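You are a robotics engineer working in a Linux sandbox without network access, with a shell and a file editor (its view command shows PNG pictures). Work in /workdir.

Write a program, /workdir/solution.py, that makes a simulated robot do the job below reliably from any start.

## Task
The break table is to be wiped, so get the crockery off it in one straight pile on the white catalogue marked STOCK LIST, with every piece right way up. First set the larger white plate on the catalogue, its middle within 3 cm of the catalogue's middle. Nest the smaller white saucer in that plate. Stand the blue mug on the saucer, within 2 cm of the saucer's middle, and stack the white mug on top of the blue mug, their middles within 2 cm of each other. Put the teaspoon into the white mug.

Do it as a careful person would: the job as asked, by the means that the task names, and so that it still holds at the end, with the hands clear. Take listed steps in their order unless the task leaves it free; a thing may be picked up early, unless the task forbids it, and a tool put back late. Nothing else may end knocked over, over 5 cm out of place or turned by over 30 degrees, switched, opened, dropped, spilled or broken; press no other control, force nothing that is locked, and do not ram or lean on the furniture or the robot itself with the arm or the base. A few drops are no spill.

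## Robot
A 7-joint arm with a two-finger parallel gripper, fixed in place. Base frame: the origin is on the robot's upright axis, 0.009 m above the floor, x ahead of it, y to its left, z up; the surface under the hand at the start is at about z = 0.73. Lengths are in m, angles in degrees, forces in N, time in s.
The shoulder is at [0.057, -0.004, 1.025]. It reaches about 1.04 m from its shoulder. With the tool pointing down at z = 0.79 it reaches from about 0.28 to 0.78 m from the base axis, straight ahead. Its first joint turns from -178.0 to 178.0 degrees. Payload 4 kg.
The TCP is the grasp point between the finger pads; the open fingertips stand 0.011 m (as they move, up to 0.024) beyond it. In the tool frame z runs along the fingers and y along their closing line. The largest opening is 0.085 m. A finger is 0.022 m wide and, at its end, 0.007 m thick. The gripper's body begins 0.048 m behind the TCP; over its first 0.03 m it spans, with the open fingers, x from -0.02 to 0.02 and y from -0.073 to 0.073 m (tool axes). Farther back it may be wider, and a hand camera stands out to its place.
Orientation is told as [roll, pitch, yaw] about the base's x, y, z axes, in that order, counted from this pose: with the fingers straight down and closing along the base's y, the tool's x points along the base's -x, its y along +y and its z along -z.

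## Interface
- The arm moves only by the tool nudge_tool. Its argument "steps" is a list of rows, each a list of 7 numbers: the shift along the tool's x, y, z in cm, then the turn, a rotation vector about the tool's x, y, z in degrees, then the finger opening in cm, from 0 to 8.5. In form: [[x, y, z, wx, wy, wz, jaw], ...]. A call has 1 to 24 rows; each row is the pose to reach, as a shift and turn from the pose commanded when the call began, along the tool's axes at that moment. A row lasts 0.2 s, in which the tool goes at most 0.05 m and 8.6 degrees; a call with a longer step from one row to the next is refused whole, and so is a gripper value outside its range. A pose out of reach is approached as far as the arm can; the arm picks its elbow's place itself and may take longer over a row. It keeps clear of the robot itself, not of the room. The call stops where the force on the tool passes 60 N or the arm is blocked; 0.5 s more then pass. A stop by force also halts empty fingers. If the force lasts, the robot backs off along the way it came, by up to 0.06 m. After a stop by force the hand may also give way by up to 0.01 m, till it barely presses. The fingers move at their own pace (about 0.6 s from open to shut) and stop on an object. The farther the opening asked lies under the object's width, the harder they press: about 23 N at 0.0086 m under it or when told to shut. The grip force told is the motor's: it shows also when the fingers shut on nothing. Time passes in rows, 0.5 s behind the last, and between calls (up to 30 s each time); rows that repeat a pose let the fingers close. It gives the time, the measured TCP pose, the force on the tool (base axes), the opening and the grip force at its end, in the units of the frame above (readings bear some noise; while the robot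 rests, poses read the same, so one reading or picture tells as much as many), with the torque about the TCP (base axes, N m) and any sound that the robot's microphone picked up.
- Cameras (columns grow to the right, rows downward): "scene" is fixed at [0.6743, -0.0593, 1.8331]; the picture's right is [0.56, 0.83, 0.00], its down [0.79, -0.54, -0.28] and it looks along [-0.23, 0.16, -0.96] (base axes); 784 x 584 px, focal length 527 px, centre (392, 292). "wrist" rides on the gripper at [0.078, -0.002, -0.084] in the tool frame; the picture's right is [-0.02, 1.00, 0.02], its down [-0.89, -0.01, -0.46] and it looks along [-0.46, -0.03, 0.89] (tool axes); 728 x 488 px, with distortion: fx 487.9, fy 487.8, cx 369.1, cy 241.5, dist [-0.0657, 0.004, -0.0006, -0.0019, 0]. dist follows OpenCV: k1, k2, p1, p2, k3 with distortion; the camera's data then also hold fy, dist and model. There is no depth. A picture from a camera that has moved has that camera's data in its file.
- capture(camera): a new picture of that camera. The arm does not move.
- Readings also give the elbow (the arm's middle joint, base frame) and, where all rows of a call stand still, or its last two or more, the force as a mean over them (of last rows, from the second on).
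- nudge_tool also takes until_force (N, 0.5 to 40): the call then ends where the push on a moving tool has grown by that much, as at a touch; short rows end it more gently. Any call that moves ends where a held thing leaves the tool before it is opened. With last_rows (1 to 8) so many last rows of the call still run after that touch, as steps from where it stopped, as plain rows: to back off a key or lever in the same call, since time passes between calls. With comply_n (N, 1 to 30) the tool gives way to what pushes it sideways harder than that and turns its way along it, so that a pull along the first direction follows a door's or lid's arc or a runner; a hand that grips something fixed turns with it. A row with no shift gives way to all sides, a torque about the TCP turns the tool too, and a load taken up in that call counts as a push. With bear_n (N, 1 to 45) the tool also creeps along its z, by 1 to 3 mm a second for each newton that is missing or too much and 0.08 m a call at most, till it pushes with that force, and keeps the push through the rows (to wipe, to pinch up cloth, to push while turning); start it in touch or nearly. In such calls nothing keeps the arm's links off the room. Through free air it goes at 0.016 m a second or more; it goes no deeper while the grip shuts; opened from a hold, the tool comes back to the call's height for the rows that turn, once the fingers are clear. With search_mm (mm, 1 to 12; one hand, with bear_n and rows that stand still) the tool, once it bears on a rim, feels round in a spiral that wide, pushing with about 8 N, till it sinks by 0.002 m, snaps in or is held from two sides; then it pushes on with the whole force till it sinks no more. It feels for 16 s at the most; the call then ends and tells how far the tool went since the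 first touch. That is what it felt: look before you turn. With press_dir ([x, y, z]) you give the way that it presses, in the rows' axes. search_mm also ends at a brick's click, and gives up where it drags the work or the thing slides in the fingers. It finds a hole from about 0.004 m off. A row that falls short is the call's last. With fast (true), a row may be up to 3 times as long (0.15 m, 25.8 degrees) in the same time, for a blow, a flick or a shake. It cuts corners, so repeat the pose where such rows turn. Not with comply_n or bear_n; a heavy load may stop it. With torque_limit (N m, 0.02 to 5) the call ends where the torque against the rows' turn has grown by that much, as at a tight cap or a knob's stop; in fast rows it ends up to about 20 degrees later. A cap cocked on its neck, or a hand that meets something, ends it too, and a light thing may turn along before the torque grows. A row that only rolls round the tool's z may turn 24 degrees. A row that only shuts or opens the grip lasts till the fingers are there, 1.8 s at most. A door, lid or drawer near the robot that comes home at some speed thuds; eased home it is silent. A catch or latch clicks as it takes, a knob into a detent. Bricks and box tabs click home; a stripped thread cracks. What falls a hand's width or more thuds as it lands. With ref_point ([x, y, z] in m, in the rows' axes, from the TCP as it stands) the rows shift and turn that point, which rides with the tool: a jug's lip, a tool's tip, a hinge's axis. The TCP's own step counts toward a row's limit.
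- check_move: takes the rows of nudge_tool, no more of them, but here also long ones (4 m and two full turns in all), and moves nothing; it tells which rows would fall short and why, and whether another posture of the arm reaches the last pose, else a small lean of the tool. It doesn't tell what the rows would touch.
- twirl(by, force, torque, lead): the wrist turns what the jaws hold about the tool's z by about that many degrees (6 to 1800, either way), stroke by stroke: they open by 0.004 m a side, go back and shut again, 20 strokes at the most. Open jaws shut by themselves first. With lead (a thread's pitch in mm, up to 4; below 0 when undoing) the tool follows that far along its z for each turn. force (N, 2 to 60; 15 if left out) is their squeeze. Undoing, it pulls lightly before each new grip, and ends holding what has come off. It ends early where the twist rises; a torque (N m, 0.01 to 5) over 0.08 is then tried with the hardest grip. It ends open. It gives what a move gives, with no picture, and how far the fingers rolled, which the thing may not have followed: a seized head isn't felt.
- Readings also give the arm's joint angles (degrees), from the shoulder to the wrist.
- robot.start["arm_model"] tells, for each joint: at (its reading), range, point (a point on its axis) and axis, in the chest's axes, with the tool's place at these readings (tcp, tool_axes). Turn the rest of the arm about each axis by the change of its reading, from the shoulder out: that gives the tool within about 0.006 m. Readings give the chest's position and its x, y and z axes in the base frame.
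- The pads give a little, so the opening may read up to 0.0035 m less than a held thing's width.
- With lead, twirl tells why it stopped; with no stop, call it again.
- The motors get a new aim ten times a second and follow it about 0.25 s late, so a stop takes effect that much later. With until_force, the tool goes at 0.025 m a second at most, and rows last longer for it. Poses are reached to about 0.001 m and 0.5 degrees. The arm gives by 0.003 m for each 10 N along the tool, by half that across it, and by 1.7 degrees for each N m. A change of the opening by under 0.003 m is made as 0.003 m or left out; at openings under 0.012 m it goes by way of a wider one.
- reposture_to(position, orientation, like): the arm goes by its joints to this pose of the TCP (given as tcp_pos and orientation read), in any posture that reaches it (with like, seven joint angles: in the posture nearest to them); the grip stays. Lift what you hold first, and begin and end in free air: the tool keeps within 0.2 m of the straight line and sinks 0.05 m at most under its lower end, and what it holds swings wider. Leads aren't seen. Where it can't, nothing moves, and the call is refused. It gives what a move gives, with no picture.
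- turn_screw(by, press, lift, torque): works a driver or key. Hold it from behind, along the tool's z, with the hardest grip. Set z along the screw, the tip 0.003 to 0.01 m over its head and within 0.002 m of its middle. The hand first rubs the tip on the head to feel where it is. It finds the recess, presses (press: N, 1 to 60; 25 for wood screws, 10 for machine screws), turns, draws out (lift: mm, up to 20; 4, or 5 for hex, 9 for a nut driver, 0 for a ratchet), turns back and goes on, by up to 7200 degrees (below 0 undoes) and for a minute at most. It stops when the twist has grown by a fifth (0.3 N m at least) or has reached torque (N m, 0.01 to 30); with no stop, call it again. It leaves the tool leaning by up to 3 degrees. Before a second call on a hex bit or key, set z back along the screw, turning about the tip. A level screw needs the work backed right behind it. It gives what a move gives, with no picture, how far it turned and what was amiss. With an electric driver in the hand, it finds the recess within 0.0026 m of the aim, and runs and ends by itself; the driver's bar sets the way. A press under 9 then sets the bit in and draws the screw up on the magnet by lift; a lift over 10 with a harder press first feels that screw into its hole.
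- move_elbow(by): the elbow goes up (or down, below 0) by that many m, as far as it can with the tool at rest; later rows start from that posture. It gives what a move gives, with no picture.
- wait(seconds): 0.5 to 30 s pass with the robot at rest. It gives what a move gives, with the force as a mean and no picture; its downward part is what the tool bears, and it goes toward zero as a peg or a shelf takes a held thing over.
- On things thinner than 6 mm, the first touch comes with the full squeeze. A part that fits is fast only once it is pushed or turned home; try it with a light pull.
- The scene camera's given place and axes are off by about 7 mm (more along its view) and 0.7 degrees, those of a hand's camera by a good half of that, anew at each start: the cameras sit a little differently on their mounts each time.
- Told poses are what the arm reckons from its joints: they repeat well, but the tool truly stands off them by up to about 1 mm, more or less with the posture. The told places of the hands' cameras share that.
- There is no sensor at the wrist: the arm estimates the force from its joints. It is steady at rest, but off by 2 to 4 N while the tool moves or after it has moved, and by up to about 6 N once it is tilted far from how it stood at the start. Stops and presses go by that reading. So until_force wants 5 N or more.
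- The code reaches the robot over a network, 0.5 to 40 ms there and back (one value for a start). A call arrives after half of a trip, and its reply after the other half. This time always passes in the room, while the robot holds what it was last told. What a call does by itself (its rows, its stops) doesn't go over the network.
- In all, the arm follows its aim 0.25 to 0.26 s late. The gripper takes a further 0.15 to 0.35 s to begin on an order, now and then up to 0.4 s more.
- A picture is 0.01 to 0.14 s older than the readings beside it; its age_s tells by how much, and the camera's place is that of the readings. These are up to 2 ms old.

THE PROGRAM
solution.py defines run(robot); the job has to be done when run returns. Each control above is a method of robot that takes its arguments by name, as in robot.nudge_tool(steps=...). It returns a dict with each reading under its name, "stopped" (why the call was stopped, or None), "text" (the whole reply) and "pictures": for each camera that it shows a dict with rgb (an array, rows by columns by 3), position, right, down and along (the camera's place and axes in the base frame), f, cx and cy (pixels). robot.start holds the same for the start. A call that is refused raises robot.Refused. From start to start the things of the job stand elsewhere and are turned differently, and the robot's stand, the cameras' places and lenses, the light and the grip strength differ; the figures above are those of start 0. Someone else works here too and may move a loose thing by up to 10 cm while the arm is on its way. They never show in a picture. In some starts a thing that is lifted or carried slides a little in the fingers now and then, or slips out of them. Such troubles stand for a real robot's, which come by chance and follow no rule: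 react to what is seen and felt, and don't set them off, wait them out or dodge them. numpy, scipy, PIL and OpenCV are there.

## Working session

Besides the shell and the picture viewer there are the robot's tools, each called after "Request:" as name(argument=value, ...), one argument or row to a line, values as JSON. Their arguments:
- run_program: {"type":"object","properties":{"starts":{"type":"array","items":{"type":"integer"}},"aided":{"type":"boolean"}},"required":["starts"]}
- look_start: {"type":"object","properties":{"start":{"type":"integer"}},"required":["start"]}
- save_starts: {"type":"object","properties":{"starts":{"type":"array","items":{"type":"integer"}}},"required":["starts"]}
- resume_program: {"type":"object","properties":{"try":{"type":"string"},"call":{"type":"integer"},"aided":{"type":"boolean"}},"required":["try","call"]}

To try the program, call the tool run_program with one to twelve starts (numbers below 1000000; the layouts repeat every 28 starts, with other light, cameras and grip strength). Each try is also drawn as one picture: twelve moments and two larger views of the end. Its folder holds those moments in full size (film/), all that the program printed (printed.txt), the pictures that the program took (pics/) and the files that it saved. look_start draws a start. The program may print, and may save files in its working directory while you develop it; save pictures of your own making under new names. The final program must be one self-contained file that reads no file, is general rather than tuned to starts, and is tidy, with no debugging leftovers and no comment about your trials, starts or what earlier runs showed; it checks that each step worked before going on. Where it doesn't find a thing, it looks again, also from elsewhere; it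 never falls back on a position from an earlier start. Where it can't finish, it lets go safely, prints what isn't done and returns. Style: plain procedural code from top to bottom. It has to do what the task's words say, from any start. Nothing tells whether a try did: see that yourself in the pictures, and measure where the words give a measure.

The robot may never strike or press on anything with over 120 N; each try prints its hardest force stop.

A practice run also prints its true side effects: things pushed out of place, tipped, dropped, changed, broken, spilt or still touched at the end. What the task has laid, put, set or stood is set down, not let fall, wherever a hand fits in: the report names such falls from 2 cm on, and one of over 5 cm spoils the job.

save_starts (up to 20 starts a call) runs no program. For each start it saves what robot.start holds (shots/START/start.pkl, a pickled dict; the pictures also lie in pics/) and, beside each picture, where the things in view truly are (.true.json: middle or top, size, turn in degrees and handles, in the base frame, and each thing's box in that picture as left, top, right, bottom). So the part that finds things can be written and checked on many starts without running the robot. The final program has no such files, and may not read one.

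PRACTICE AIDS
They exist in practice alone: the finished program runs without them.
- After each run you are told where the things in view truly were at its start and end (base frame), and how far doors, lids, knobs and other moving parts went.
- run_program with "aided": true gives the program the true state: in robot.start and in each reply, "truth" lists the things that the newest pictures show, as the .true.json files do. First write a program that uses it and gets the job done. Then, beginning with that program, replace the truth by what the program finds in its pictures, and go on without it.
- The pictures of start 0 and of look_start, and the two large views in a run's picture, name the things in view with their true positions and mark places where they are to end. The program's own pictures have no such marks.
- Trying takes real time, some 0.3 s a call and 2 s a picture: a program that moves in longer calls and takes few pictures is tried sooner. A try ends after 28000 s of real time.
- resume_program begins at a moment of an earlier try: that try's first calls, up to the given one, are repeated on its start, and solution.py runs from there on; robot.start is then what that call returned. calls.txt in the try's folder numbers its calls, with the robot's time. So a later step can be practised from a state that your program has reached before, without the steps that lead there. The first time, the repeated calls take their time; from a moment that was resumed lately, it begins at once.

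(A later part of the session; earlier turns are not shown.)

```bash
cd /workdir && cat src/25_shapes.py src/30_find.py
```

```text
# ---------------------------------------------------------------- dark shapes: the lettering and the spoon

# Shapes are drawn on a grid of millimetres; x runs along the text, or from the spoon's handle to its bowl.
GRID_X, GRID_Y = np.meshgrid(np.arange(-80.0, 81.0), np.arange(-22.0, 23.0))
LETTER_SPANS = [(-68, -55), (-53, -40), (-38, -23), (-20, -7), (-3, 10), (20, 31), (35, 37), (41, 53), (55, 68)]
SPOON_WIDTHS = [(-70, 2.5), (-67, 4.2), (-40, 4.1), (-15, 3.2), (0, 2.3), (21, 2.1), (25, 4.5), (30, 10), (37, 13.3),
                (46, 14.7), (56, 12.8), (64, 9.5), (70, 3)]
SPOON_HEIGHTS = [(-70, 2), (-45, 2), (15, 13), (28, 9), (70, 9)]
CATALOGUE_HALF = np.array([0.15, 0.11])


def shape_drawing(name):
    """How much of each grid cell the shape covers."""
    if name == "spoon":
        half_width = np.interp(GRID_X, *np.transpose(SPOON_WIDTHS), left=-1, right=-1)
        return np.clip(half_width - np.abs(GRID_Y) + 0.5, 0, 1).astype(np.float32)
    drawing = np.zeros(GRID_X.shape, np.float32)
    for letter, (left, right) in zip("STOCKLIST", LETTER_SPANS):
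        glyph = cv2.putText(np.zeros((160, 160), np.uint8), letter, (25, 125), cv2.FONT_HERSHEY_SIMPLEX, 4, 255, 16)
        x, y, width, height = cv2.boundingRect(glyph)
        glyph = cv2.resize(glyph[y:y + height, x:x + width], (right - left + 1, 17), interpolation=cv2.INTER_AREA)
        drawing[13:30, 80 + left:81 + right] = glyph[::-1] / 255
    return drawing


def darker_than_ground(light, zoom):
    """How much darker than their surroundings (0 to 1) narrow things are, in an image of zoom pixels per metre."""
    ground = cv2.morphologyEx(light, cv2.MORPH_CLOSE, np.ones((2 * int(0.018 * zoom) + 1,) * 2, np.uint8))
    return np.clip((ground - light - 0.1) / 0.5, 0, 1)


def shape_candidates(view, name, around, span, step=0.002):
    """Likely places of a shape that lies level with a place and within a span of it, the best first."""
    half = int((span + 0.09) / step)
    flat, seen = plane_view(view, shrunk(view, view["light"], around, step), around, np.eye(3), half, step)
    ink = darker_than_ground(flat * seen, 1 / step) * seen
    ink *= plane_view(view, view["grey"], around, np.eye(3), half, step)[0]
    window = tuple(2 * int(extent * 0.0005 / step) + 1 for extent in GRID_X.shape[::-1])
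    cells = np.dstack(np.meshgrid(*(np.arange(count) - count // 2 for count in window))) * step * 1000
    template = sample(cv2.GaussianBlur(shape_drawing(name), (0, 0), 700 * step), cells + [80, 22])
    template -= 0.8 * cv2.GaussianBlur(template, (0, 0), 0.008 / step)
    template = unit((template - template.mean()).ravel()).reshape(template.shape).astype(np.float32)
    found = []
    for degrees in np.arange(0.0, 360.0, 3.0):
        turned = cv2.warpAffine(ink, cv2.getRotationMatrix2D((half, half), degrees, 1.0), ink.shape)
        variance = cv2.blur(turned ** 2, window) - cv2.blur(turned, window) ** 2 + 0.003
        _, score, _, spot = cv2.minMaxLoc(cv2.filter2D(turned, -1, template) / np.sqrt(variance * template.size))
        axes = turn(UP, degrees)
        centre = around + axes[:, :2] @ (np.array(spot) - half) * step
        found.append(dict(name=name, centre=centre, axes=axes, size=1.0, score=score))
    found.sort(key=lambda shape: -shape["score"])
    return apart([shape for shape in found if shape["score"] > 0.4], 0.04)[:6]


def correlation(a, b, weights):
    """Weighted correlation along the last axis; less where a is flat or much of the weight is missing."""
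    count = weights.sum(-1, keepdims=True)
    a, b = ((values - (values * weights).sum(-1, keepdims=True) / count) * weights for values in (a, b))
    scale = np.sqrt(((a * a).sum(-1) + 0.002 * count[..., 0]) * ((b * b).sum(-1) + 0.1))
    return (a * b).sum(-1) / scale * np.minimum(1, 1.5 * weights.mean(-1))


def shape_points(shape, lengthwise, crosswise=0.0):
    """Points on a shape, given in millimetres along and across it."""
    heights = np.interp(lengthwise, *np.transpose(SPOON_HEIGHTS)) * (shape["name"] == "spoon")
    points = np.stack(np.broadcast_arrays(lengthwise, crosswise, heights), -1) / 1000
    return shape["centre"] + shape["size"] * points @ shape["axes"].T


def fit_shape(view, start):
    """Fit a shape, in its own plane, to a view; "support" tells how well the picture's dark marks go with it."""
    zoom = pixels_per_metre(view, start["centre"])
    glint = 2 * int(0.003 * zoom) + 1 if start["name"] == "spoon" else 1
    light = cv2.morphologyEx(view["light"], cv2.MORPH_OPEN, cv2.getStructuringElement(cv2.MORPH_ELLIPSE, (glint,) * 2))
    marks = darker_than_ground(light, zoom) * view["grey"]
    drawing = shape_drawing(start["name"])
    near = (cv2.dilate(drawing, np.ones((11, 11), np.uint8)) > 0) & ((GRID_X + 2 * GRID_Y) % 3 == 0)
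    points, rear = shape_points(start, GRID_X[near], GRID_Y[near]) - start["centre"], GRID_X[near] < 16

    def changes(trials):
        spins = Rotation.from_rotvec(trials[:, 2:3] * start["axes"][:, 2]).as_matrix()
        return start["centre"] + trials[:, :2] @ start["axes"][:, :2].T, spins, 1 + trials[:, 3]

    def likeness(trials):
        centres, spins, growths = changes(trials)
        pixels = project(view, centres[:, None] + growths[:, None, None] * points @ spins.transpose(0, 2, 1))
        seen, shown = sample(dark, pixels), sample(view["free"], pixels) + 1e-6
        halves = [correlation(seen[:, part], wanted[part], shown[:, part]) for part in (rear, ~rear)]
        return 0.7 * np.minimum(*halves) + 0.3 * np.maximum(*halves) - 0.5 * trials[:, 3] ** 2

    best = np.zeros(4)
    for blur in (2.5, 0.8):
        dark = cv2.GaussianBlur(marks, (0, 0), blur * zoom / 1000)
        wanted = cv2.GaussianBlur(drawing, (0, 0), blur)[near]
        best = polish(likeness, best, np.array([0.001, 0.001, 0.012, 0.016]) * blur, 6, 96)
    centre, spin, growth = (value[0] for value in changes(best[None]))
    return dict(start, centre=centre, axes=spin @ start["axes"], size=start["size"] * growth,
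                support=likeness(best[None]))


def find_shapes(view, name, around, span, heights):
    """The shapes of that kind that one view shows at about these heights, the clearest first."""
    fits = [fit_shape(view, shape) for z in heights
            for shape in shape_candidates(view, name, np.r_[around[:2], z], span)]
    return sorted([shape for shape in fits if shape["support"][0] > 0.62], key=lambda shape: -shape["support"][0])


def cross_sights(views, points):
    """Where the lines of sight from some views through these points meet, and by how much they miss."""
    eyes = np.array([camera_pose(view)[0] for view in views])
    across = np.array([np.eye(3) - np.outer(ray, ray) for ray in unit(points - eyes)])
    meeting = np.linalg.solve(across.sum(0), (across @ eyes[..., None]).sum(0))[:, 0]
    return meeting, np.linalg.norm(across @ (meeting - eyes)[..., None], axis=1).max()


def join_sightings(views, shapes):
    """The shape in space that was seen in each of some views, or None if the sightings disagree."""
    marks = np.array([-50.0, 46.0])
    (rear, rear_miss), (front, front_miss) = (
        cross_sights(views, np.array([shape_points(shape, mark) for shape in shapes])) for mark in marks)
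    model = shape_points(dict(shapes[0], centre=np.zeros(3), axes=np.eye(3), size=1.0), marks)
    size = np.linalg.norm(front - rear) / np.linalg.norm(model[1] - model[0])
    pitch = np.degrees(np.arcsin(unit(model[1] - model[0])[2]) - np.arcsin(unit(front - rear)[2]))
    axes = turn(UP, azimuth(front - rear)) @ turn([0, 1, 0], pitch if abs(pitch) > 8 else 0)
    if max(rear_miss, front_miss) > 0.0035 or abs(size - 1) > 0.14:
        return None
    return dict(shapes[0], centre=(rear + front) / 2 - size * axes @ model.mean(0), axes=axes, size=size,
                views=views)


def outline_of(view, catalogue):
    """The edges that a view shows along the catalogue's border."""
    places = np.abs(np.dstack(np.meshgrid(*[np.arange(-86, 87) * 0.002] * 2)))
    border = np.abs((places - CATALOGUE_HALF * catalogue["size"]).max(2) + 0.003) < 0.014
    return plane_edges(view, catalogue["centre"], catalogue["axes"], 86, 0.002) * border[..., None]


def follow_outline(view, catalogue):
    """The catalogue where a new view shows its outline, whatever lies on its lettering; None if it doesn't show."""
    outline, found = catalogue["outline"], []
    for degrees in np.arange(-24.0, 24.1, 1.5):
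        axes = catalogue["axes"] @ turn(UP, degrees)
        match = cv2.matchTemplate(plane_edges(view, catalogue["centre"], axes, 146, 0.002), outline, cv2.TM_CCORR)
        _, score, _, spot = cv2.minMaxLoc(match / (outline ** 2).sum())
        found.append(dict(catalogue, centre=catalogue["centre"] + axes[:, :2] @ (np.array(spot) - 60) * 0.002,
                          axes=axes, score=score))
    best = max(found, key=lambda entry: entry["score"])
    return best if best["score"] > 0.36 else None


def floor_sparkle(view, mug):
    """How much fine contrast a view from above shows on a mug's floor: little, unless a spoon stands there."""
    ring = rim_points(mug, np.arange(0.0, 360.0, 4.0), floor=True)
    middle = ring.mean(0)
    floor = middle + (ring - middle) * np.sqrt(np.linspace(0.02, 0.6, 20))[:, None, None]
    zoom = pixels_per_metre(view, middle)
    fine, coarse = (cv2.GaussianBlur(view["light"], (0, 0), blur * zoom) for blur in (0.0006, 0.0016))
    contrast = sample(np.abs(fine - coarse), project(view, floor)) * seen_through_mouth(view, mug, floor)
    return float(np.percentile(contrast, 95))


# ---------------------------------------------------------------- what stands where

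PILE = ["catalogue", "plate", "saucer", "blue mug", "white mug", "spoon"]


def blocks_of(thing):
    centre, axes = thing["centre"], thing["axes"]
    if thing["name"] == "catalogue":
        return [block(centre, 0.006, centre[2], azimuth(axes[:, 0]), CATALOGUE_HALF * thing["size"])]
    if thing["name"] == "spoon":
        return [block(centre, 0.012, centre[2] + 0.012, azimuth(axes[:, 0]), (0.06, 0))]
    foot, radius = foot_of(thing), thing["radius"] + 0.002
    top = max(centre[2], foot[2]) + radius * np.sin(np.radians(tilt_of(thing)))
    if not is_mug(thing["name"]) and tilt_of(thing) > 5:
        spots = rim_points(dict(thing, radius=0.7 * radius), np.arange(0.0, 360.0, 45.0))
        return [block(spot, 0.35 * radius, spot[2] + 0.3 * (top - centre[2])) for spot in [centre, *spots]]
    body = block((centre + foot) / 2, radius, top, azimuth(centre - foot), (level_gap(centre, foot) / 2, 0))
    handle = (centre + foot) / 2 + 0.06 * axes[:, 0]
    return [body, block(handle, 0.018, handle[2] + 0.03)] if is_mug(thing["name"]) else [body]


def obstacles(*without):
    """The table and all that is known to stand on it, but for the named things."""
    blocks = [block((0, 0), 9.0, world["table"])]
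    if "clutter" not in without:
        tops = {(x, y): z for x, y, z in world["clutter"]}
        blocks += [block(place, 0.016, top + 0.008) for place, top in tops.items()]
    return blocks + [part for name, thing in world["things"].items() if name not in without
                     for part in blocks_of(thing)]


def table_height(views):
    """The height at which the grain of the table lines up between views."""
    x, y = np.meshgrid(np.arange(0.3, 1.1, 0.004), np.arange(-0.7, 0.7, 0.004))
    grains = [np.clip(cv2.GaussianBlur(view["light"], (0, 0), 2) - cv2.GaussianBlur(view["light"], (0, 0), 7),
                      -0.01, 0.01) * cv2.erode(view["free"], None, iterations=10) for view in views]

    def agreement(z):
        seen = np.array([sample(grain, project(view, np.dstack([x, y, np.full(x.shape, z)])))
                         for view, grain in zip(views, grains)])
        return (seen.sum(0) ** 2 - (seen ** 2).sum(0)).sum()

    rough = max(world["table"] + np.arange(-0.14, 0.08, 0.006), key=agreement)
    return max(rough + np.arange(-0.005, 0.006, 0.001), key=agreement)


def coloured_points(views):
    """Points over the table that look strongly coloured from every side that shows them."""
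    points = np.stack(np.meshgrid(np.arange(0.2, 1.15, 0.02), np.arange(-0.9, 0.9, 0.02),
                                  world["table"] + np.arange(0.04, 0.32, 0.015)), -1)
    seen, coloured = np.zeros((2, *points.shape[:3]))
    for view in views:
        pixels = project(view, points)
        shown = sample(view["free"], pixels) > 0.99
        seen += shown
        coloured += shown & (sample(view["grey"], pixels) < 0.5)
    return points[(coloured >= 3) & (coloured >= 0.8 * seen)]


def trim_clutter(view):
    """Forget those points of the clutter at which a view shows nothing coloured."""
    points = world["clutter"]
    if len(points):
        sights = points[:, None] + (view["position"] - points)[:, None] * np.linspace(0.05, 0.9, 30)[:, None]
        hidden = gaps(sights, obstacles("clutter")).min(1) < 0.003
        world["clutter"] = points[hidden | (sample(view["free"] * view["grey"], project(view, points)) < 0.99)]


# ---------------------------------------------------------------- looking

def look(point, distance, lean, side=0.0, roll=0.0, unlike=None):
    """A wrist view of a point, from about that far and with the hand about so; if asked, unlike an earlier view."""
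    blocks, routes, penalties = obstacles() + [block((0, 0), 9.0, world["table"] + 0.06)], [], []
    for farther, more_lean, more_side in product((0, 0.06, 0.12), (0, 8, -8, 16, -16, 24), range(-80, 81, 20)):
        axes = hand_axes(bearing(point) + side + more_side, lean + more_lean, roll)
        sight = axes @ unit([-0.34, 0.0, 0.94])
        place = point - (distance + farther) * sight - axes @ [0.078, 0.0, -0.083]
        differs = unlike is None or sight @ unit(point - unlike["position"]) < np.cos(np.radians(25))
        if differs and gaps(place, blocks) > 0.075 and hand_gap(place, axes, blocks, WIDE_OPEN) > 0.02:
            routes.append([(place, axes)])
            penalties.append((more_lean / 15) ** 2 + (more_side / 50) ** 2 + farther / 0.04)
    best, posture = best_route(routes, penalties, blocks, WIDE_OPEN)
    arm["jaw"] = WIDE_OPEN
    travel(routes[best][0], posture, obstacles())
    view = take_view("wrist")
    trim_clutter(view)
    return view


def sweep():
    """Wrist views of all the table within reach, and a scene view from each end of the sweep."""
    routes = [[(np.r_[(arm["shoulder"] + 0.45 * heading(towards))[:2], world["table"] + 0.4],
                hand_axes(towards - 0.4 * roll, 40, roll)) for towards in np.linspace(-58, 58, 6) * way]
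              for way in (-1, 1) for roll in (-90, 90)]
    best, posture = best_route(routes, [0] * len(routes), obstacles(), WIDE_OPEN)
    arm["jaw"] = WIDE_OPEN
    travel(routes[best][0], posture, obstacles())
    views = [take_view("scene"), take_view("wrist")]
    for pose in routes[best][1:]:
        glide([pose])
        views.append(take_view("wrist"))
    return views + [take_view("scene")]


def attitudes_of(name):
    """The ways in which a piece may have come to lie, other than level."""
    tilts = (20, 38, 56, 74, 90) if is_mug(name) else (12, 24, 36)
    return [turn(heading(float(towards)), tilt) for tilt in tilts for towards in range(0, 360, 15 if tilt > 30 else 30)]


def sightings(view, name, around, span, heights, tilted=False):
    """What may be the named thing in one view, near a place and between two heights; the clearest first."""
    if name not in CROCKERY:
        count = 1 + int((heights[1] - heights[0]) / (0.045 * (view["position"][2] - around[2])))
        return find_shapes(view, name, around, span, np.linspace(*heights, 2 * count + 1)[1::2])
    radius = CROCKERY[name]["radius"] * world["sizes"].get(name, 1.0)
    found = find_rims(view, name, radius, around, span, heights, attitudes_of(name) if tilted else [np.eye(3)], 6.0)
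    others = [thing for other, thing in world["things"].items() if other != name and "mounts" in thing]
    return [piece for piece in found
            if not any(looks_alike(view, piece, other) or is_down_in(view, piece, other) for other in others)]


def looks_alike(view, piece, other):
    """Whether a view shows two rims in about the same place and size."""
    a, b = project(view, rim_points(piece, ROUND)), project(view, rim_points(other, ROUND))
    return np.abs(np.r_[a.min(0) - b.min(0), a.max(0) - b.max(0)]).max() < 0.06 * np.ptp(b, axis=0).max()


def is_down_in(view, piece, mug):
    """Whether what looks like a mug's rim is just something seen through the mouth of a nearer mug."""
    depth = (mug["centre"] - piece["centre"]) @ mug["axes"][:, 2]
    both_mugs = is_mug(piece["name"]) and is_mug(mug["name"])
    return both_mugs and depth > 0.03 and seen_through_mouth(view, mug, piece["centre"])


def spot(views, name, tilted=False):
    """Rough places of the named thing from far views, the likeliest first."""
    low, high = {"spoon": (0, 0), "catalogue": (0.02, 0.11)}.get(name, (0.01, 0.2))
    per_view = []
    for view in views:
        close = view["camera"] == "wrist"
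        around = arm["shoulder"] + 0.6 * heading(bearing(view["position"] + 0.5 * view["along"]) if close else 0.0)
        around[2] = world["table"] + (low + high) / 2
        seen = sightings(view, name, around, 0.28 if close else 0.65, world["table"] + np.array([low, high]), tilted)
        per_view.append([thing for thing in seen if 0.25 < level_gap(thing["centre"], arm["shoulder"]) < 1.0])
        if name == "catalogue" and any(thing["support"][0] > 0.72 for thing in per_view[-1]):
            break
    found = sum(per_view, [])
    votes = [sum(max([other["support"][0] ** 4 / (1 + (np.linalg.norm(other["centre"] - thing["centre"]) / 0.04) ** 4)
                      for other in seen], default=0) for seen in per_view) + 4 * thing["support"][0] for thing in found]
    return apart([found[k] for k in np.argsort(votes)[::-1]], 0.08)[:3]


def learn_from(piece):
    """Keep what a well confirmed measurement tells of a piece's size, the cameras' mounts and the table's height."""
    if piece["support"].min() > 0.75:
        arm["mounts"], arm["mount spread"] = piece["mounts"], piece["mount spread"]
        world["sizes"][piece["name"]] = size_of(piece)
        if is_mug(piece["name"]) and tilt_of(piece) < 4 and abs(foot_of(piece)[2] - world["table"]) < 0.025:
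            world["table"] = foot_of(piece)[2]


def measure(view, seen):
    """Fix a thing that a close view shows in space, by looking from elsewhere; None if the views disagree."""
    name, centre = seen["name"], seen["centre"]
    distance = 0.22 if is_mug(name) else 0.27
    if name not in CROCKERY:
        second = look(centre, distance, 52, unlike=view)
        joined = [join_sightings([view, second], [seen, shape])
                  for shape in sightings(second, name, centre, 0.05, centre[2] + np.array([-0.02, 0.02]))]
        return next(filter(None, joined), None)
    if tilt_of(seen) > 15:
        side = wrap(azimuth(-seen["axes"][:, 2]) - bearing(centre))
        views = [view, look(centre, distance, min(30 + tilt_of(seen), 68), np.clip(side, -110, 110), unlike=view)]
    elif not world["sizes"]:
        views = [view] + [look(centre, distance, 45, roll=roll) for roll in (85, -85)]
    else:
        views = [view, look(centre, distance, 54, unlike=view)]
    eye, known = camera_pose(view)[0], name in world["sizes"]
    fits = [fit_rim(views, dict(seen, centre=eye + (centre - eye) * k, radius=seen["radius"] * k, oval=np.zeros(2)),
                    tilt=5.0, size=0.003 if known else 0.05, reach=14.0) for k in ([1] if known else [0.96, 1, 1.04])]
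    piece = max(fits, key=lambda fit: fit["support"].sum() - 0.02 * fit["surprise"])
    if piece["support"].min() < 0.55 or piece["surprise"] > 5 or abs(size_of(piece) - 1) > 0.11:
        return None
    if len(views) > 2:
        learn_from(piece)
    if is_mug(name):
        piece["axes"] = find_handle(views, piece)
    return dict(piece, views=views)


def inspect(name, place, stances):
    """Look closely for the named thing near a place, from each stance (lean, side) till it shows."""
    heights = np.clip(place[2] + np.array([-0.04, 0.04]), world["table"], None)
    if name in CROCKERY:
        heights = np.array([max(world["table"] + 0.01, place[2] - 0.12), place[2] + 0.08])
    for lean, side in stances:
        for _ in range(2):
            view = look(place, 0.25 if is_mug(name) else 0.33, lean, side)
            found = sightings(view, name, place, 0.15, heights)
            if name in CROCKERY and not (found and found[0]["support"][0] > 0.8):
                found += sightings(view, name, place, 0.15, heights, tilted=True)
            found.sort(key=lambda thing: np.linalg.norm(thing["centre"] - place) - thing["support"][0])
            for seen in apart(found, 0.04)[:2]:
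                thing = seen["support"][0] > found[0]["support"][0] - 0.15 and measure(view, seen)
                if thing:
                    return thing
            # A clear sighting that could not be measured may have been on the move: look once more.
            if not any(thing["support"][0] > 0.8 for thing in found):
                break
    return None


def locate(name, views=None):
    """Find the named thing: where it was last seen, or else anywhere on the table."""
    things = world["things"]
    thing = name in things and inspect(name, things[name]["centre"], [(25, 0), (58, 0)])
    if not thing:
        views = views or sweep()
        for tilted in (False, True)[:1 + (name in CROCKERY)]:
            for seen in [] if thing else spot(views, name, tilted):
                thing = thing or inspect(name, seen["centre"], [(25, 0), (62, 0)])
    if not thing:
        forget_measures()
        raise Trouble(f"the {name} is not to be seen")
    things[name] = thing
    return thing


def survey():
    """Get a first idea of the table and of all that stands on it."""
    views, things = sweep()[:-1], world["things"]
    world["table"] = table_height(views[1:])
    for name in ("plate", "saucer", "catalogue", "spoon"):
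        things.update((name, thing) for thing in spot(views, name)[:1])
    close_views = locate("saucer", views)["views"]
    things.update(("plate", thing) for thing in spot(views, "plate")[:1])
    world["table"] = table_height(views[1:] + close_views)
    points = coloured_points(views)
    dishes = [things[name] for name in ("saucer", "plate") if name in things]
    under = [np.linalg.norm(points[:, :2] - dish["centre"][:2], axis=1) < 0.1 for dish in dishes]
    # A mug that doesn't show yet is most likely under a dish, the blue one where there is more colour.
    for name, k in zip(("blue mug", "white mug"), np.argsort([-near.sum() for near in under], kind="stable")):
        centre = np.r_[dishes[k]["centre"][:2], world["table"] + CROCKERY[name]["height"]]
        things[name] = new_piece(name, centre, np.eye(3), CROCKERY[name]["radius"])
    world["clutter"] = points[sum(under) == 0]
    world["first places"] = np.array([thing["centre"] for thing in things.values()])
    for view in close_views:
        trim_clutter(view)
```

```bash
cd /workdir && cat dev/harness.py && cat dev/mk.sh dev/ed.py dev/x2.py dev/x2a.py && cat dev/t16.py
```

```text
# ======== development harness
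import pickle, time, traceback
np.set_printoptions(precision=2, suppress=True, linewidth=200)
CPU_CAP=800;PICS=[];LAST={};LOG=[]
def log(*a):LOG.append('%6.1f '%arm['reading']['time_s']+' '.join(str(x) for x in a))
_print=print
def print(*a):log('  !',*a)
def track(r):
    if 'truth' not in r:return
    p,A=tool_pose()
    for t in r['truth']:
        c=np.array(t['centre']);n=t['name']
        if n=='marker pen':continue
        if n=='mug':
            d=lambda k:min(np.linalg.norm(LAST[k][0]-c),np.linalg.norm(LAST[k][1]-A.T@(c-p))+.005)
            ks=sorted([k for k in LAST if k.startswith('mug')],key=d)
            n=ks[0] if ks and (len(ks)==2 or d(ks[0])<.15) else f'mug{len(ks)}'
        h=A.T@(c-p)
        if n in LAST and np.linalg.norm(LAST[n][0]-c)>.0035 and np.linalg.norm(LAST[n][1]-h)>.0035:
            log('  ~',world.get('stage'),n,'world',((c-LAST[n][0])*1e3).round(),'hand',((h-LAST[n][1])*1e3).round(),'yaw',LAST[n][2]['yaw'],t['yaw'],'tilt',LAST[n][2]['tilt'],t['tilt'])
        LAST[n]=(c,h,t)
def true_of(th):
    L=[v[2] for k,v in LAST.items() if th['name'].split()[-1] in k]
    if not L:return ''
    t=min(L,key=lambda t:np.linalg.norm(np.array(t['centre'])+UP*t['size'][2]/2-th['centre']));c=np.array(t['centre'])
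    if th['name'] in CROCKERY:
        m=th['centre']-th['axes'][:,2]*t['size'][2]/2
        if is_mug(th['name']):m=m+(heading(t['yaw']) if t['tilt']<20 else th['axes'][:,0])*t['size'][0]*.1545
    else:m=th['centre'];c[2]=t['foot_top_z'][int(th['name']=='catalogue')]
    return f"err {((m-c)*1e3).round(1)} tilt {tilt_of(th):.1f}/{t['tilt']} yaw {wrap(azimuth(th['axes'][:,0])-t['yaw']):.0f}"
def desc(th):return 'None' if not th else f"{th['name']} {th['centre'].round(3).tolist()} {true_of(th)} sup {th.get('support')} su {th.get('surprise',0):.1f} size {size_of(th) if 'radius' in th else th['size']:.3f}"
def wrapf(name,after=None):
    f=globals()[name]
    def g(*a,**k):
        old=world.get('stage')
        if name in STAGES:world['stage']=name
        t=time.process_time()
        try:r=f(*a,**k)
        finally:world['stage']=old
        if after:after(r,*a,**k)
        if time.process_time()-t>6 and name not in STAGES:log('slow',name,round(time.process_time()-t))
        return r
    globals()[name]=g
STAGES=['locate','take_piece','carry','set_down','put_spoon','let_go','survey']
def a_send(r,poses,*a,**k):
    R=arm['reading'];track(R)
    if world.get('stage') not in('locate','survey') or r:log('    send',world.get('stage'),R['tcp_pos'],'F',R['contact_force'],'o',R['opening'],R['gripper_force'],(r or '')[:70],R.get('sound',''))
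class Enough(Exception):pass
def a_view(v,cam):
    if time.process_time()>CPU_CAP:raise Enough('cpu cap')
    PICS.append(dict(tag=world.get('stage'),t=arm['reading']['time_s'],cam={k:v[k] for k in v if k in('position','right','down','along','f','fy','cx','cy','dist')},jpg=cv2.imencode('.jpg',v['rgb'],[1,96])[1],pose=tool_pose(),truth=[x[2] for x in LAST.values()],opening=arm['reading']['opening'],q=joints_now(),mounts=(arm['mounts'],arm['mount spread']),table=world['table'],sizes=dict(world['sizes'])));v['n']=len(PICS)-1
for n in STAGES:wrapf(n)
wrapf('send',a_send);wrapf('reposture',lambda r,*a:(track(arm['reading']),log('    reposture',np.degrees(joints_now()).round(),arm['reading']['stopped'])))
wrapf('take_view',a_view)
wrapf('measure',lambda r,v,s,*a:log('measure',v['n'],desc(r) if r else 'FAILED '+desc(s)))
wrapf('inspect',lambda r,n,p,*a,**k:r or log('inspect FAILED',n,p,len(PICS)-1))
wrapf('spot',lambda r,v,n,*a:log('spot',n,[desc(x) for x in r[:1]],len(r)))
wrapf('fit_held',lambda r,v,e:log('held',v[0]['n'],desc(r) if r else 'FAILED','| expected',true_of(e)))
wrapf('floor_sparkle',lambda r,v,m:log('sparkle',v['n'],round(r,3)))
wrapf('table_height',lambda r,v:log('table',round(r,4),[x[2]['foot_top_z'][0] for k,x in LAST.items() if 'spoon' in k]))
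wrapf('best_route',lambda r,R,P,*a:len(R[0])>1 and log('route',len(R),round(P[r[0]],2),np.degrees(r[1]).round()))
wrapf('plan_carry');wrapf('sightings')
wrapf('survey',lambda r:log('clutter',len(world['clutter']),*[np.round(f(world['clutter'],0),2) for f in(np.min,np.max) if len(world['clutter'])]))
def verdict(robot):
    if not LAST:return
    tl=[x[2]['tilt'] for k,x in LAST.items() if 'mug' in k]
    robot.wait(seconds=20);track(robot.capture(camera='scene'));track(robot.capture(camera='wrist'))
    g=lambda n:[x[2] for k,x in LAST.items() if n in k]
    M=sorted(g('mug'),key=lambda t:t['centre'][2]);L=g('stock')+g('plate')+g('saucer')+M+g('spoon')
    C=[np.array(t['centre'])-(heading(t['yaw'])*t['size'][0]*.1545 if t['name']=='mug' else 0) for t in L]
    d=np.array([level_gap(a,b) for a,b in zip(C,C[1:])])*1e3;z=np.diff([c[2] for c in C])*1e3;T=[t['tilt'] for t in L]
    ok=(d<[30,20,20,20,40]).all() and (abs(z-[16,6,44,92,24])<[6,4,6,9,15]).all() and max(T[:5])<9
    log('  ! VERDICT','ok' if ok else 'BAD',d.round().astype(int).tolist(),z.round().astype(int).tolist(),T,'cpu',round(time.process_time()))
_run=run
def run(robot):
    learn_arm(robot);track(robot.start)
    try:(experiment if 'experiment' in globals() else _run)(robot)
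    except Enough as e:log('  ! ENOUGH',e)
    except Exception:log('  ! CRASH',traceback.format_exc())
    finally:
        try:verdict(robot)
        except Exception as e:log('  ! no verdict',repr(e))
        pickle.dump(PICS,open('p.pkl','wb'));open('log.txt','w').write('\n'.join(LOG)+'\n')
        _print('|'.join(' '.join(l.replace('Setback with the','').replace('!','').split()[1:])[:100] for l in LOG if '  !' in l and not('slipped' in l and 'DROPS' in globals()))[-420:])
cd /workdir; cat src/*.py "$@" > solution.py; python3 -m py_compile solution.py && wc -l solution.py
def sub(f,a,b):
    s=open(f).read();assert s.count(a)==1,(f,a[:60],s.count(a));open(f,'w').write(s.replace(a,b))
def cut(f,a,b,new):
    s=open(f).read();i=s.index(a);j=s.index(b,i) if b else len(s);open(f,'w').write(s[:i]+new+s[j:])
M='src/10_motion.py';VI='src/20_vision.py';S='src/25_shapes.py';F='src/30_find.py';J='src/40_job.py';H='dev/harness.py'

# own drop test: opens the fingers on the way, to practise picking things up again
DROPS={};_carry=carry;_learn=learn_arm
def learn_arm(robot):
    _learn(robot);g=np.random.default_rng(int(robot.start['pictures']['scene']['rgb'].sum())+SEED);DROPS.clear()
    for names in WHICH:DROPS[names[g.integers(len(names))]]=g.uniform(*SHARE)
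def carry(thing,hold,route,stride,*a,**k):
    n=thing['name']
    if n in DROPS and stride==0.025 and (n!='spoon' or a):
        s=DROPS.pop(n);_carry(thing,hold,[between(tool_pose(),route[0],s)],stride);set_jaw(0.04);set_jaw(0.04);set_jaw(0)
        track(arm['robot'].capture(camera='scene'));L=[v[2] for k,v in LAST.items() if n.split()[-1] in k];t=min(L,key=lambda t:level_gap(t['centre'],tool_pose()[0]))
        log('  ! DROP',n,round(s,2),t['centre'],t['tilt']);route=[tool_pose()]
    _carry(thing,hold,route,stride,*a,**k)
SEED=0;WHICH=[('plate','saucer'),('blue mug','white mug')];SHARE=(0,.9);CPU_CAP=300
exec(open('dev/off.py').read())
import collections
rng=np.random.default_rng(int(sys.argv[3])*2+int(sys.argv[1]));WHAT=sys.argv[2].split(',');C=collections.Counter()
def truth(s):
    T={}
    for d in sorted(glob.glob('runs/01[1268]_start*')):
        if int(d.split('start')[1])%28==s:
            P=pickle.load(open(d+'/p.pkl','rb'));return P[7]['truth'],int(d.split('start')[1])
def build(T):
    g=lambda n:[t for t in T if n in t['name']];sp=g('spoon')[0];cat=g('stock')[0];k=cat['size'][0]/.3
    th={n:new_piece(n,true_rim(T,n)[0],np.eye(3),CROCKERY[n]['radius']*k) for n in('plate','saucer')}
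    for n,d in(('blue mug','saucer'),('white mug','plate')):
        c,t=true_rim(T,n,th[d]['centre']);th[n]=new_piece(n,c,turn(UP,t['yaw']),CROCKERY[n]['radius']*k)
    th['catalogue']=dict(name='catalogue',centre=np.r_[cat['centre'][:2],cat['foot_top_z'][1]],axes=turn(UP,cat['yaw']),size=k)
    th['spoon']=dict(name='spoon',centre=np.r_[sp['centre'][:2],sp['foot_top_z'][0]],axes=turn(UP,sp['yaw']),size=k)
    pts=np.zeros((0,3))
    for b in g('pencil box'):
        h=np.array(b['size'][:2] if b['foot_top_z'][1]-b['foot_top_z'][0]<.12 else [.09,.09])/2
        pts=np.array([np.r_[b['centre'][:2],b['foot_top_z'][1]+.01]+turn(UP,b['yaw'])@[x,y,0] for x in np.arange(-h[0],h[0]+.01,.02) for y in np.arange(-h[1],h[1]+.01,.02)])
    world.update(table=sp['foot_top_z'][0],things=th,clutter=pts,setbacks=0);return th
_b=best_route
def best_route(R,Pn,*a):
    r=_b(R,Pn,*a);world['pen']=Pn[r[0]];return r
for s in range(int(sys.argv[1]),28,2):
    r=truth(s)
    if not r:continue
    begin(s);th=build(r[0])
    for k in range(1,6):
        n=PILE[k];base=th[n];tgt=seat_of(th[PILE[k-1]])
        for rep in range((1 if k<3 else 4 if k<5 else 8)*(n.split()[-1] in WHAT)):
            while rep:
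                p=dict(base,centre=base['centre']+rng.uniform(.05,.1)*heading(rng.uniform(0,360)),axes=turn(UP,rng.uniform(0,360) if k==5 else rng.uniform(-20,20))@base['axes'])
                pts=shape_points(p,np.linspace(-70,70,8)) if k==5 else np.r_[rim_points(p,ROUND),[p['centre']+.075*p['axes'][:,0]]]-.06*UP
                if gaps(pts,obstacles(n)[1:]).min()>.012:th[n]=p;break
            try:plan_spoon(th[n],th['white mug']) if k==5 else plan_carry(th[n],tgt);C[n]+=1;C[n+' pen>2']+=world['pen']>2
            except Trouble as e:C[n+' FAIL']+=1;print(s,n,rep,e,'r %.2f b %.0f yaw %.0f gap %.2f'%(level_gap(th[n]['centre'],arm['shoulder']),bearing(th[n]['centre']),wrap(azimuth(th[n]['axes'][:,0])-bearing(th[n]['centre'])),gaps(th[n]['centre'],obstacles(n)[1:])))
        if k<5:th[n]=dict(base,centre=tgt+height_of(base)*UP,axes=turn(UP,[0,0,0,-25,35][k])@base['axes'])
print(dict(C))
```

```bash
cd /workdir && diff -r src src_v2; sh dev/mk.sh dev/harness.py
```

```text
diff -r src/10_motion.py src_v2/10_motion.py
318,320c318,320
< def aloft(pose, height=None):
<     """A pose above the given one, well within reach: at that height, or else higher than all on the table."""
<     place = np.r_[pose[0][:2], max(pose[0][2], height or world["table"] + 0.39)]
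---
> def aloft(pose):
>     """A pose above the given one, higher than all on the table and well within reach."""
>     place = np.r_[pose[0][:2], max(pose[0][2], world["table"] + 0.39)]
diff -r src/30_find.py src_v2/30_find.py
157c157
<     """Keep what a well confirmed measurement tells of a piece's size, the cameras' mounts and the table's height."""
---
>     """Keep what a well confirmed measurement tells of a piece's size and of the cameras' mounts."""
161,162d160
<         if is_mug(piece["name"]) and tilt_of(piece) < 4 and abs(foot_of(piece)[2] - world["table"]) < 0.025:
<             world["table"] = foot_of(piece)[2]
diff -r src/40_job.py src_v2/40_job.py
209c209
<             to_tip, high = axes.T @ (tip - place), aloft((place + shift, axes), mug["centre"][2] + 0.09)[0]
---
>             to_tip = axes.T @ (tip - place)
213a214
>                 high = np.r_[(place + shift)[:2], mug["centre"][2] + 0.09]
1598 solution.py
```

Request:
run_program(
  starts=[72,52,53,54,55,56,57,58,59,60,61,62],
  aided=true,
)

```text
start 72: the program ran to its end; ended at 587 s after 208 calls; force stops 0; side effects: none; picture: runs/019_start72/film.png
truly, at the start (base frame, m): side plate middle [0.678, -0.467, 0.869], turned -93.0 degrees; stock catalogue middle [0.737, -0.041, 0.818], turned -85.0 degrees; saucer middle [0.521, 0.236, 0.868], turned -93.0 degrees; mug middle [0.52, 0.218, 0.811], turned -93.0 degrees; mug middle [0.677, -0.486, 0.811], turned -93.0 degrees; teaspoon middle [0.547, -0.416, 0.769], turned -130.0 degrees
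truly, at the end (base frame, m): side plate middle [0.738, -0.044, 0.836], turned -42.0 degrees; stock catalogue middle [0.737, -0.041, 0.819], turned -85.0 degrees; saucer middle [0.742, -0.043, 0.842], turned -147.0 degrees; mug middle [0.736, -0.06, 0.886], turned -109.0 degrees; mug middle [0.755, -0.056, 0.979], turned -48.0 degrees; teaspoon middle [0.763, -0.033, 1.002], turned -151.0 degrees
Done.|VERDICT ok [3, 4, 0, 1, 22] [17, 6, 44, 93, 23] [0, 0, 0, 0, 2, 65] cpu 102

start 52: the program ran to its end; ended at 533 s after 191 calls; force stops 0; side effects: none; picture: runs/019_start52/film.png
truly, at the start (base frame, m): side plate middle [0.656, -0.244, 0.838], turned -94.0 degrees; stock catalogue middle [0.721, 0.172, 0.788], turned -86.0 degrees; saucer middle [0.515, 0.448, 0.836], turned -94.0 degrees; mug middle [0.514, 0.43, 0.78], turned -94.0 degrees; mug middle [0.655, -0.262, 0.78], turned -94.0 degrees; teaspoon middle [0.526, -0.089, 0.74], turned -174.0 degrees; marker box middle [0.705, 0.153, 0.758], turned -86.0 degrees
truly, at the end (base frame, m): side plate middle [0.724, 0.172, 0.805], turned -43.0 degrees; stock catalogue middle [0.721, 0.172, 0.789], turned -86.0 degrees; saucer middle [0.723, 0.173, 0.811], turned -130.0 degrees; mug middle [0.715, 0.159, 0.855], turned -119.0 degrees; mug middle [0.733, 0.159, 0.946], turned -59.0 degrees; teaspoon middle [0.741, 0.189, 0.968], turned -135.0 degrees
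blue mug: the blue mug is no longer where it was|Done.|VERDICT ok [3, 1, 2, 0, 23] [16, 6, 44, 91, 22] [0, 0, 0, 0, 3, 65] cpu 65

start 53: the program ran to its end; ended at 561 s after 206 calls; force stops 0; side effects: none; picture: runs/019_start53/film.png
truly, at the start (base frame, m): side plate middle [0.694, -0.139, 0.87], turned -93.0 degrees; stock catalogue middle [0.751, 0.288, 0.819], turned -85.0 degrees; saucer middle [0.534, 0.565, 0.868], turned -93.0 degrees; mug middle [0.533, 0.547, 0.811], turned -93.0 degrees; mug middle [0.693, -0.157, 0.811], turned -93.0 degrees; teaspoon middle [0.529, -0.122, 0.77], turned 160.0 degrees
truly, at the end (base frame, m): side plate middle [0.754, 0.289, 0.836], turned -51.0 degrees; stock catalogue middle [0.751, 0.288, 0.82], turned -85.0 degrees; saucer middle [0.759, 0.295, 0.842], turned -111.0 degrees; mug middle [0.745, 0.283, 0.887], turned -140.0 degrees; mug middle [0.771, 0.28, 0.98], turned -55.0 degrees; teaspoon middle [0.785, 0.292, 1.004], turned 174.0 degrees
Done.|VERDICT ok [3, 8, 0, 2, 25] [16, 6, 45, 93, 24] [0, 0, 0, 0, 3, 66] cpu 95

start 54: the program ran to its end; ended at 736 s after 249 calls; force stops 0; side effects: none; picture: runs/019_start54/film.png
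truly, at the start (base frame, m): side plate middle [0.643, -0.454, 0.845], turned -96.0 degrees; stock catalogue middle [0.723, -0.04, 0.795], turned -88.0 degrees; saucer middle [0.527, 0.242, 0.843], turned -96.0 degrees; mug middle [0.525, 0.225, 0.787], turned -96.0 degrees; mug middle [0.641, -0.472, 0.787], turned -96.0 degrees; teaspoon middle [0.576, -0.311, 0.747], turned -115.0 degrees
truly, at the end (base frame, m): side plate middle [0.722, -0.037, 0.812], turned -66.0 degrees; stock catalogue middle [0.723, -0.04, 0.796], turned -88.0 degrees; saucer middle [0.724, -0.038, 0.818], turned -110.0 degrees; mug middle [0.72, -0.054, 0.862], turned -109.0 degrees; mug middle [0.734, -0.053, 0.953], turned -65.0 degrees; teaspoon middle [0.744, -0.029, 0.975], turned -149.0 degrees
spoon: the spoon is no longer where it was|spoon: the spoon is no longer where it was|spoon: the spoon slipped out of the fingers|Done.|VERDICT ok [3, 2, 2, 1, 19] [16, 6, 44, 91, 22] [0, 0, 0, 0, 2, 66] cpu 114

start 55: the program ran to its end; ended at 544 s after 196 calls; force stops 0; side effects: none; picture: runs/019_start55/film.png
truly, at the start (base frame, m): side plate middle [0.668, -0.346, 0.865], turned -89.0 degrees; stock catalogue middle [0.696, 0.086, 0.814], turned -81.0 degrees; saucer middle [0.461, 0.348, 0.864], turned -89.0 degrees; mug middle [0.461, 0.33, 0.806], turned -89.0 degrees; mug middle [0.668, -0.364, 0.806], turned -89.0 degrees; teaspoon middle [0.576, -0.217, 0.765], turned 28.0 degrees
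truly, at the end (base frame, m): side plate middle [0.697, 0.087, 0.831], turned -57.0 degrees; stock catalogue middle [0.696, 0.086, 0.815], turned -81.0 degrees; saucer middle [0.697, 0.089, 0.838], turned -133.0 degrees; mug middle [0.69, 0.073, 0.882], turned -113.0 degrees; mug middle [0.709, 0.074, 0.975], turned -56.0 degrees; teaspoon middle [0.721, 0.08, 1.0], turned 158.0 degrees
spoon: the spoon slipped out of the fingers|Done.|VERDICT ok [1, 2, 1, 2, 24] [16, 7, 44, 93, 25] [0, 0, 0, 0, 3, 66] cpu 70

start 56: the program ran to its end; ended at 579 s after 201 calls; force stops 0; side effects: none; picture: runs/019_start56/film.png
truly, at the start (base frame, m): side plate middle [0.626, -0.138, 0.835], turned -92.0 degrees; stock catalogue middle [0.677, 0.28, 0.785], turned -84.0 degrees; saucer middle [0.463, 0.549, 0.833], turned -92.0 degrees; mug middle [0.462, 0.531, 0.777], turned -92.0 degrees; mug middle [0.625, -0.156, 0.777], turned -92.0 degrees; teaspoon middle [0.476, -0.03, 0.737], turned 147.0 degrees
truly, at the end (base frame, m): side plate middle [0.681, 0.282, 0.802], turned -31.0 degrees; stock catalogue middle [0.677, 0.28, 0.786], turned -84.0 degrees; saucer middle [0.683, 0.283, 0.808], turned -143.0 degrees; mug middle [0.672, 0.268, 0.852], turned -126.0 degrees; mug middle [0.69, 0.266, 0.942], turned -69.0 degrees; teaspoon middle [0.704, 0.277, 0.965], turned -168.0 degrees
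spoon: the spoon slipped out of the fingers|Done.|VERDICT ok [4, 2, 1, 1, 21] [16, 6, 44, 90, 23] [0, 0, 0, 0, 3, 98] cpu 72

start 57: the program ran to its end; ended at 450 s after 173 calls; force stops 0; side effects: none; picture: runs/019_start57/film.png
truly, at the start (base frame, m): side plate middle [0.668, -0.077, 0.845], turned -84.0 degrees; stock catalogue middle [0.661, 0.345, 0.795], turned -76.0 degrees; saucer middle [0.411, 0.581, 0.843], turned -84.0 degrees; mug middle [0.412, 0.563, 0.787], turned -84.0 degrees; mug middle [0.67, -0.094, 0.787], turned -84.0 degrees; teaspoon middle [0.52, 0.119, 0.747], turned -151.0 degrees
truly, at the end (base frame, m): side plate middle [0.664, 0.345, 0.812], turned -34.0 degrees; stock catalogue middle [0.661, 0.345, 0.796], turned -76.0 degrees; saucer middle [0.664, 0.346, 0.818], turned -128.0 degrees; mug middle [0.66, 0.329, 0.862], turned -106.0 degrees; mug middle [0.678, 0.334, 0.953], turned -46.0 degrees; teaspoon middle [0.677, 0.365, 0.975], turned -120.0 degrees
blue mug: the fingers met something on their way to the blue mug|Done.|VERDICT ok [3, 1, 1, 1, 21] [16, 6, 44, 91, 22] [0, 0, 0, 0, 2, 64] cpu 63

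start 58: the program ran to its end; ended at 462 s after 170 calls; force stops 0; side effects: none; picture: runs/019_start58/film.png
truly, at the start (base frame, m): side plate middle [0.727, -0.456, 0.86], turned -89.0 degrees; stock catalogue middle [0.758, -0.026, 0.809], turned -81.0 degrees; saucer middle [0.525, 0.237, 0.859], turned -89.0 degrees; mug middle [0.525, 0.219, 0.802], turned -89.0 degrees; mug middle [0.727, -0.474, 0.802], turned -89.0 degrees; teaspoon middle [0.522, -0.277, 0.76], turned 40.0 degrees
truly, at the end (base frame, m): side plate middle [0.761, -0.027, 0.827], turned -87.0 degrees; stock catalogue middle [0.758, -0.026, 0.81], turned -81.0 degrees; saucer middle [0.762, -0.027, 0.833], turned -101.0 degrees; mug middle [0.757, -0.044, 0.878], turned -107.0 degrees; mug middle [0.775, -0.042, 0.969], turned -53.0 degrees; teaspoon middle [0.786, -0.042, 0.993], turned 145.0 degrees
Done.|VERDICT ok [3, 1, 1, 2, 26] [17, 6, 45, 91, 24] [0, 0, 0, 0, 5, 64] cpu 63

start 59: the program ran to its end; ended at 536 s after 188 calls; force stops 0; side effects: none; picture: runs/019_start59/film.png
truly, at the start (base frame, m): side plate middle [0.675, -0.174, 0.83], turned -85.0 degrees; stock catalogue middle [0.673, 0.237, 0.781], turned -77.0 degrees; saucer middle [0.432, 0.47, 0.828], turned -85.0 degrees; mug middle [0.433, 0.452, 0.774], turned -85.0 degrees; teaspoon middle [0.455, -0.087, 0.734], turned -76.0 degrees
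truly, at the end (base frame, m): side plate middle [0.676, 0.235, 0.797], turned -44.0 degrees; stock catalogue middle [0.673, 0.237, 0.782], turned -77.0 degrees; saucer middle [0.678, 0.237, 0.803], turned -129.0 degrees; mug middle [0.671, 0.22, 0.846], turned -112.0 degrees; mug middle [0.689, 0.223, 0.935], turned -54.0 degrees; teaspoon middle [0.692, 0.253, 0.957], turned -128.0 degrees
Done.|VERDICT ok [4, 3, 1, 2, 21] [15, 6, 43, 89, 22] [0, 0, 0, 0, 2, 64] cpu 60

start 60: the program ran to its end; ended at 426 s after 164 calls; force stops 0; side effects: none; picture: runs/019_start60/film.png
truly, at the start (base frame, m): side plate middle [0.637, -0.061, 0.868], turned -86.0 degrees; stock catalogue middle [0.643, 0.372, 0.816], turned -78.0 degrees; saucer middle [0.393, 0.622, 0.866], turned -86.0 degrees; mug middle [0.395, 0.604, 0.809], turned -86.0 degrees; mug middle [0.638, -0.079, 0.809], turned -86.0 degrees; teaspoon middle [0.536, 0.144, 0.767], turned -158.0 degrees
truly, at the end (base frame, m): side plate middle [0.646, 0.374, 0.834], turned -34.0 degrees; stock catalogue middle [0.643, 0.372, 0.818], turned -78.0 degrees; saucer middle [0.651, 0.377, 0.84], turned -129.0 degrees; mug middle [0.644, 0.363, 0.885], turned -120.0 degrees; mug middle [0.669, 0.37, 0.979], turned -29.0 degrees; teaspoon middle [0.671, 0.392, 1.003], turned -149.0 degrees
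Done.|VERDICT ok [4, 6, 3, 0, 22] [16, 6, 45, 94, 24] [0, 0, 0, 0, 0, 68] cpu 61

start 61: the program ran to its end; ended at 524 s after 182 calls; force stops 0; side effects: none; picture: runs/019_start61/film.png
truly, at the start (base frame, m): side plate middle [0.644, -0.26, 0.836], turned -96.0 degrees; stock catalogue middle [0.722, 0.154, 0.786], turned -88.0 degrees; saucer middle [0.525, 0.436, 0.835], turned -96.0 degrees; mug middle [0.523, 0.418, 0.779], turned -96.0 degrees; mug middle [0.642, -0.278, 0.779], turned -96.0 degrees; teaspoon middle [0.568, -0.057, 0.738], turned -16.0 degrees
truly, at the end (base frame, m): side plate middle [0.726, 0.154, 0.803], turned -47.0 degrees; stock catalogue middle [0.722, 0.154, 0.787], turned -88.0 degrees; saucer middle [0.728, 0.157, 0.81], turned -132.0 degrees; mug middle [0.72, 0.142, 0.853], turned -123.0 degrees; mug middle [0.742, 0.143, 0.944], turned -50.0 degrees; teaspoon middle [0.754, 0.163, 0.967], turned -166.0 degrees
Done.|VERDICT ok [4, 4, 2, 1, 24] [16, 7, 43, 91, 23] [0, 0, 0, 0, 3, 66] cpu 61

start 62: the program ran to its end; ended at 411 s after 161 calls; force stops 0; side effects: none; picture: runs/019_start62/film.png
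truly, at the start (base frame, m): side plate middle [0.688, -0.095, 0.865], turned -83.0 degrees; stock catalogue middle [0.674, 0.334, 0.813], turned -75.0 degrees; saucer middle [0.415, 0.57, 0.863], turned -83.0 degrees; mug middle [0.417, 0.552, 0.806], turned -83.0 degrees; mug middle [0.69, -0.113, 0.806], turned -83.0 degrees; teaspoon middle [0.527, 0.121, 0.765], turned 150.0 degrees
truly, at the end (base frame, m): side plate middle [0.676, 0.334, 0.831], turned -35.0 degrees; stock catalogue middle [0.674, 0.334, 0.815], turned -75.0 degrees; saucer middle [0.675, 0.332, 0.837], turned -129.0 degrees; mug middle [0.671, 0.315, 0.882], turned -106.0 degrees; mug middle [0.69, 0.32, 0.974], turned -46.0 degrees; teaspoon middle [0.699, 0.344, 0.997], turned -153.0 degrees
Done.|VERDICT ok [2, 2, 1, 1, 24] [16, 6, 45, 92, 23] [0, 0, 0, 0, 4, 64] cpu 57
```

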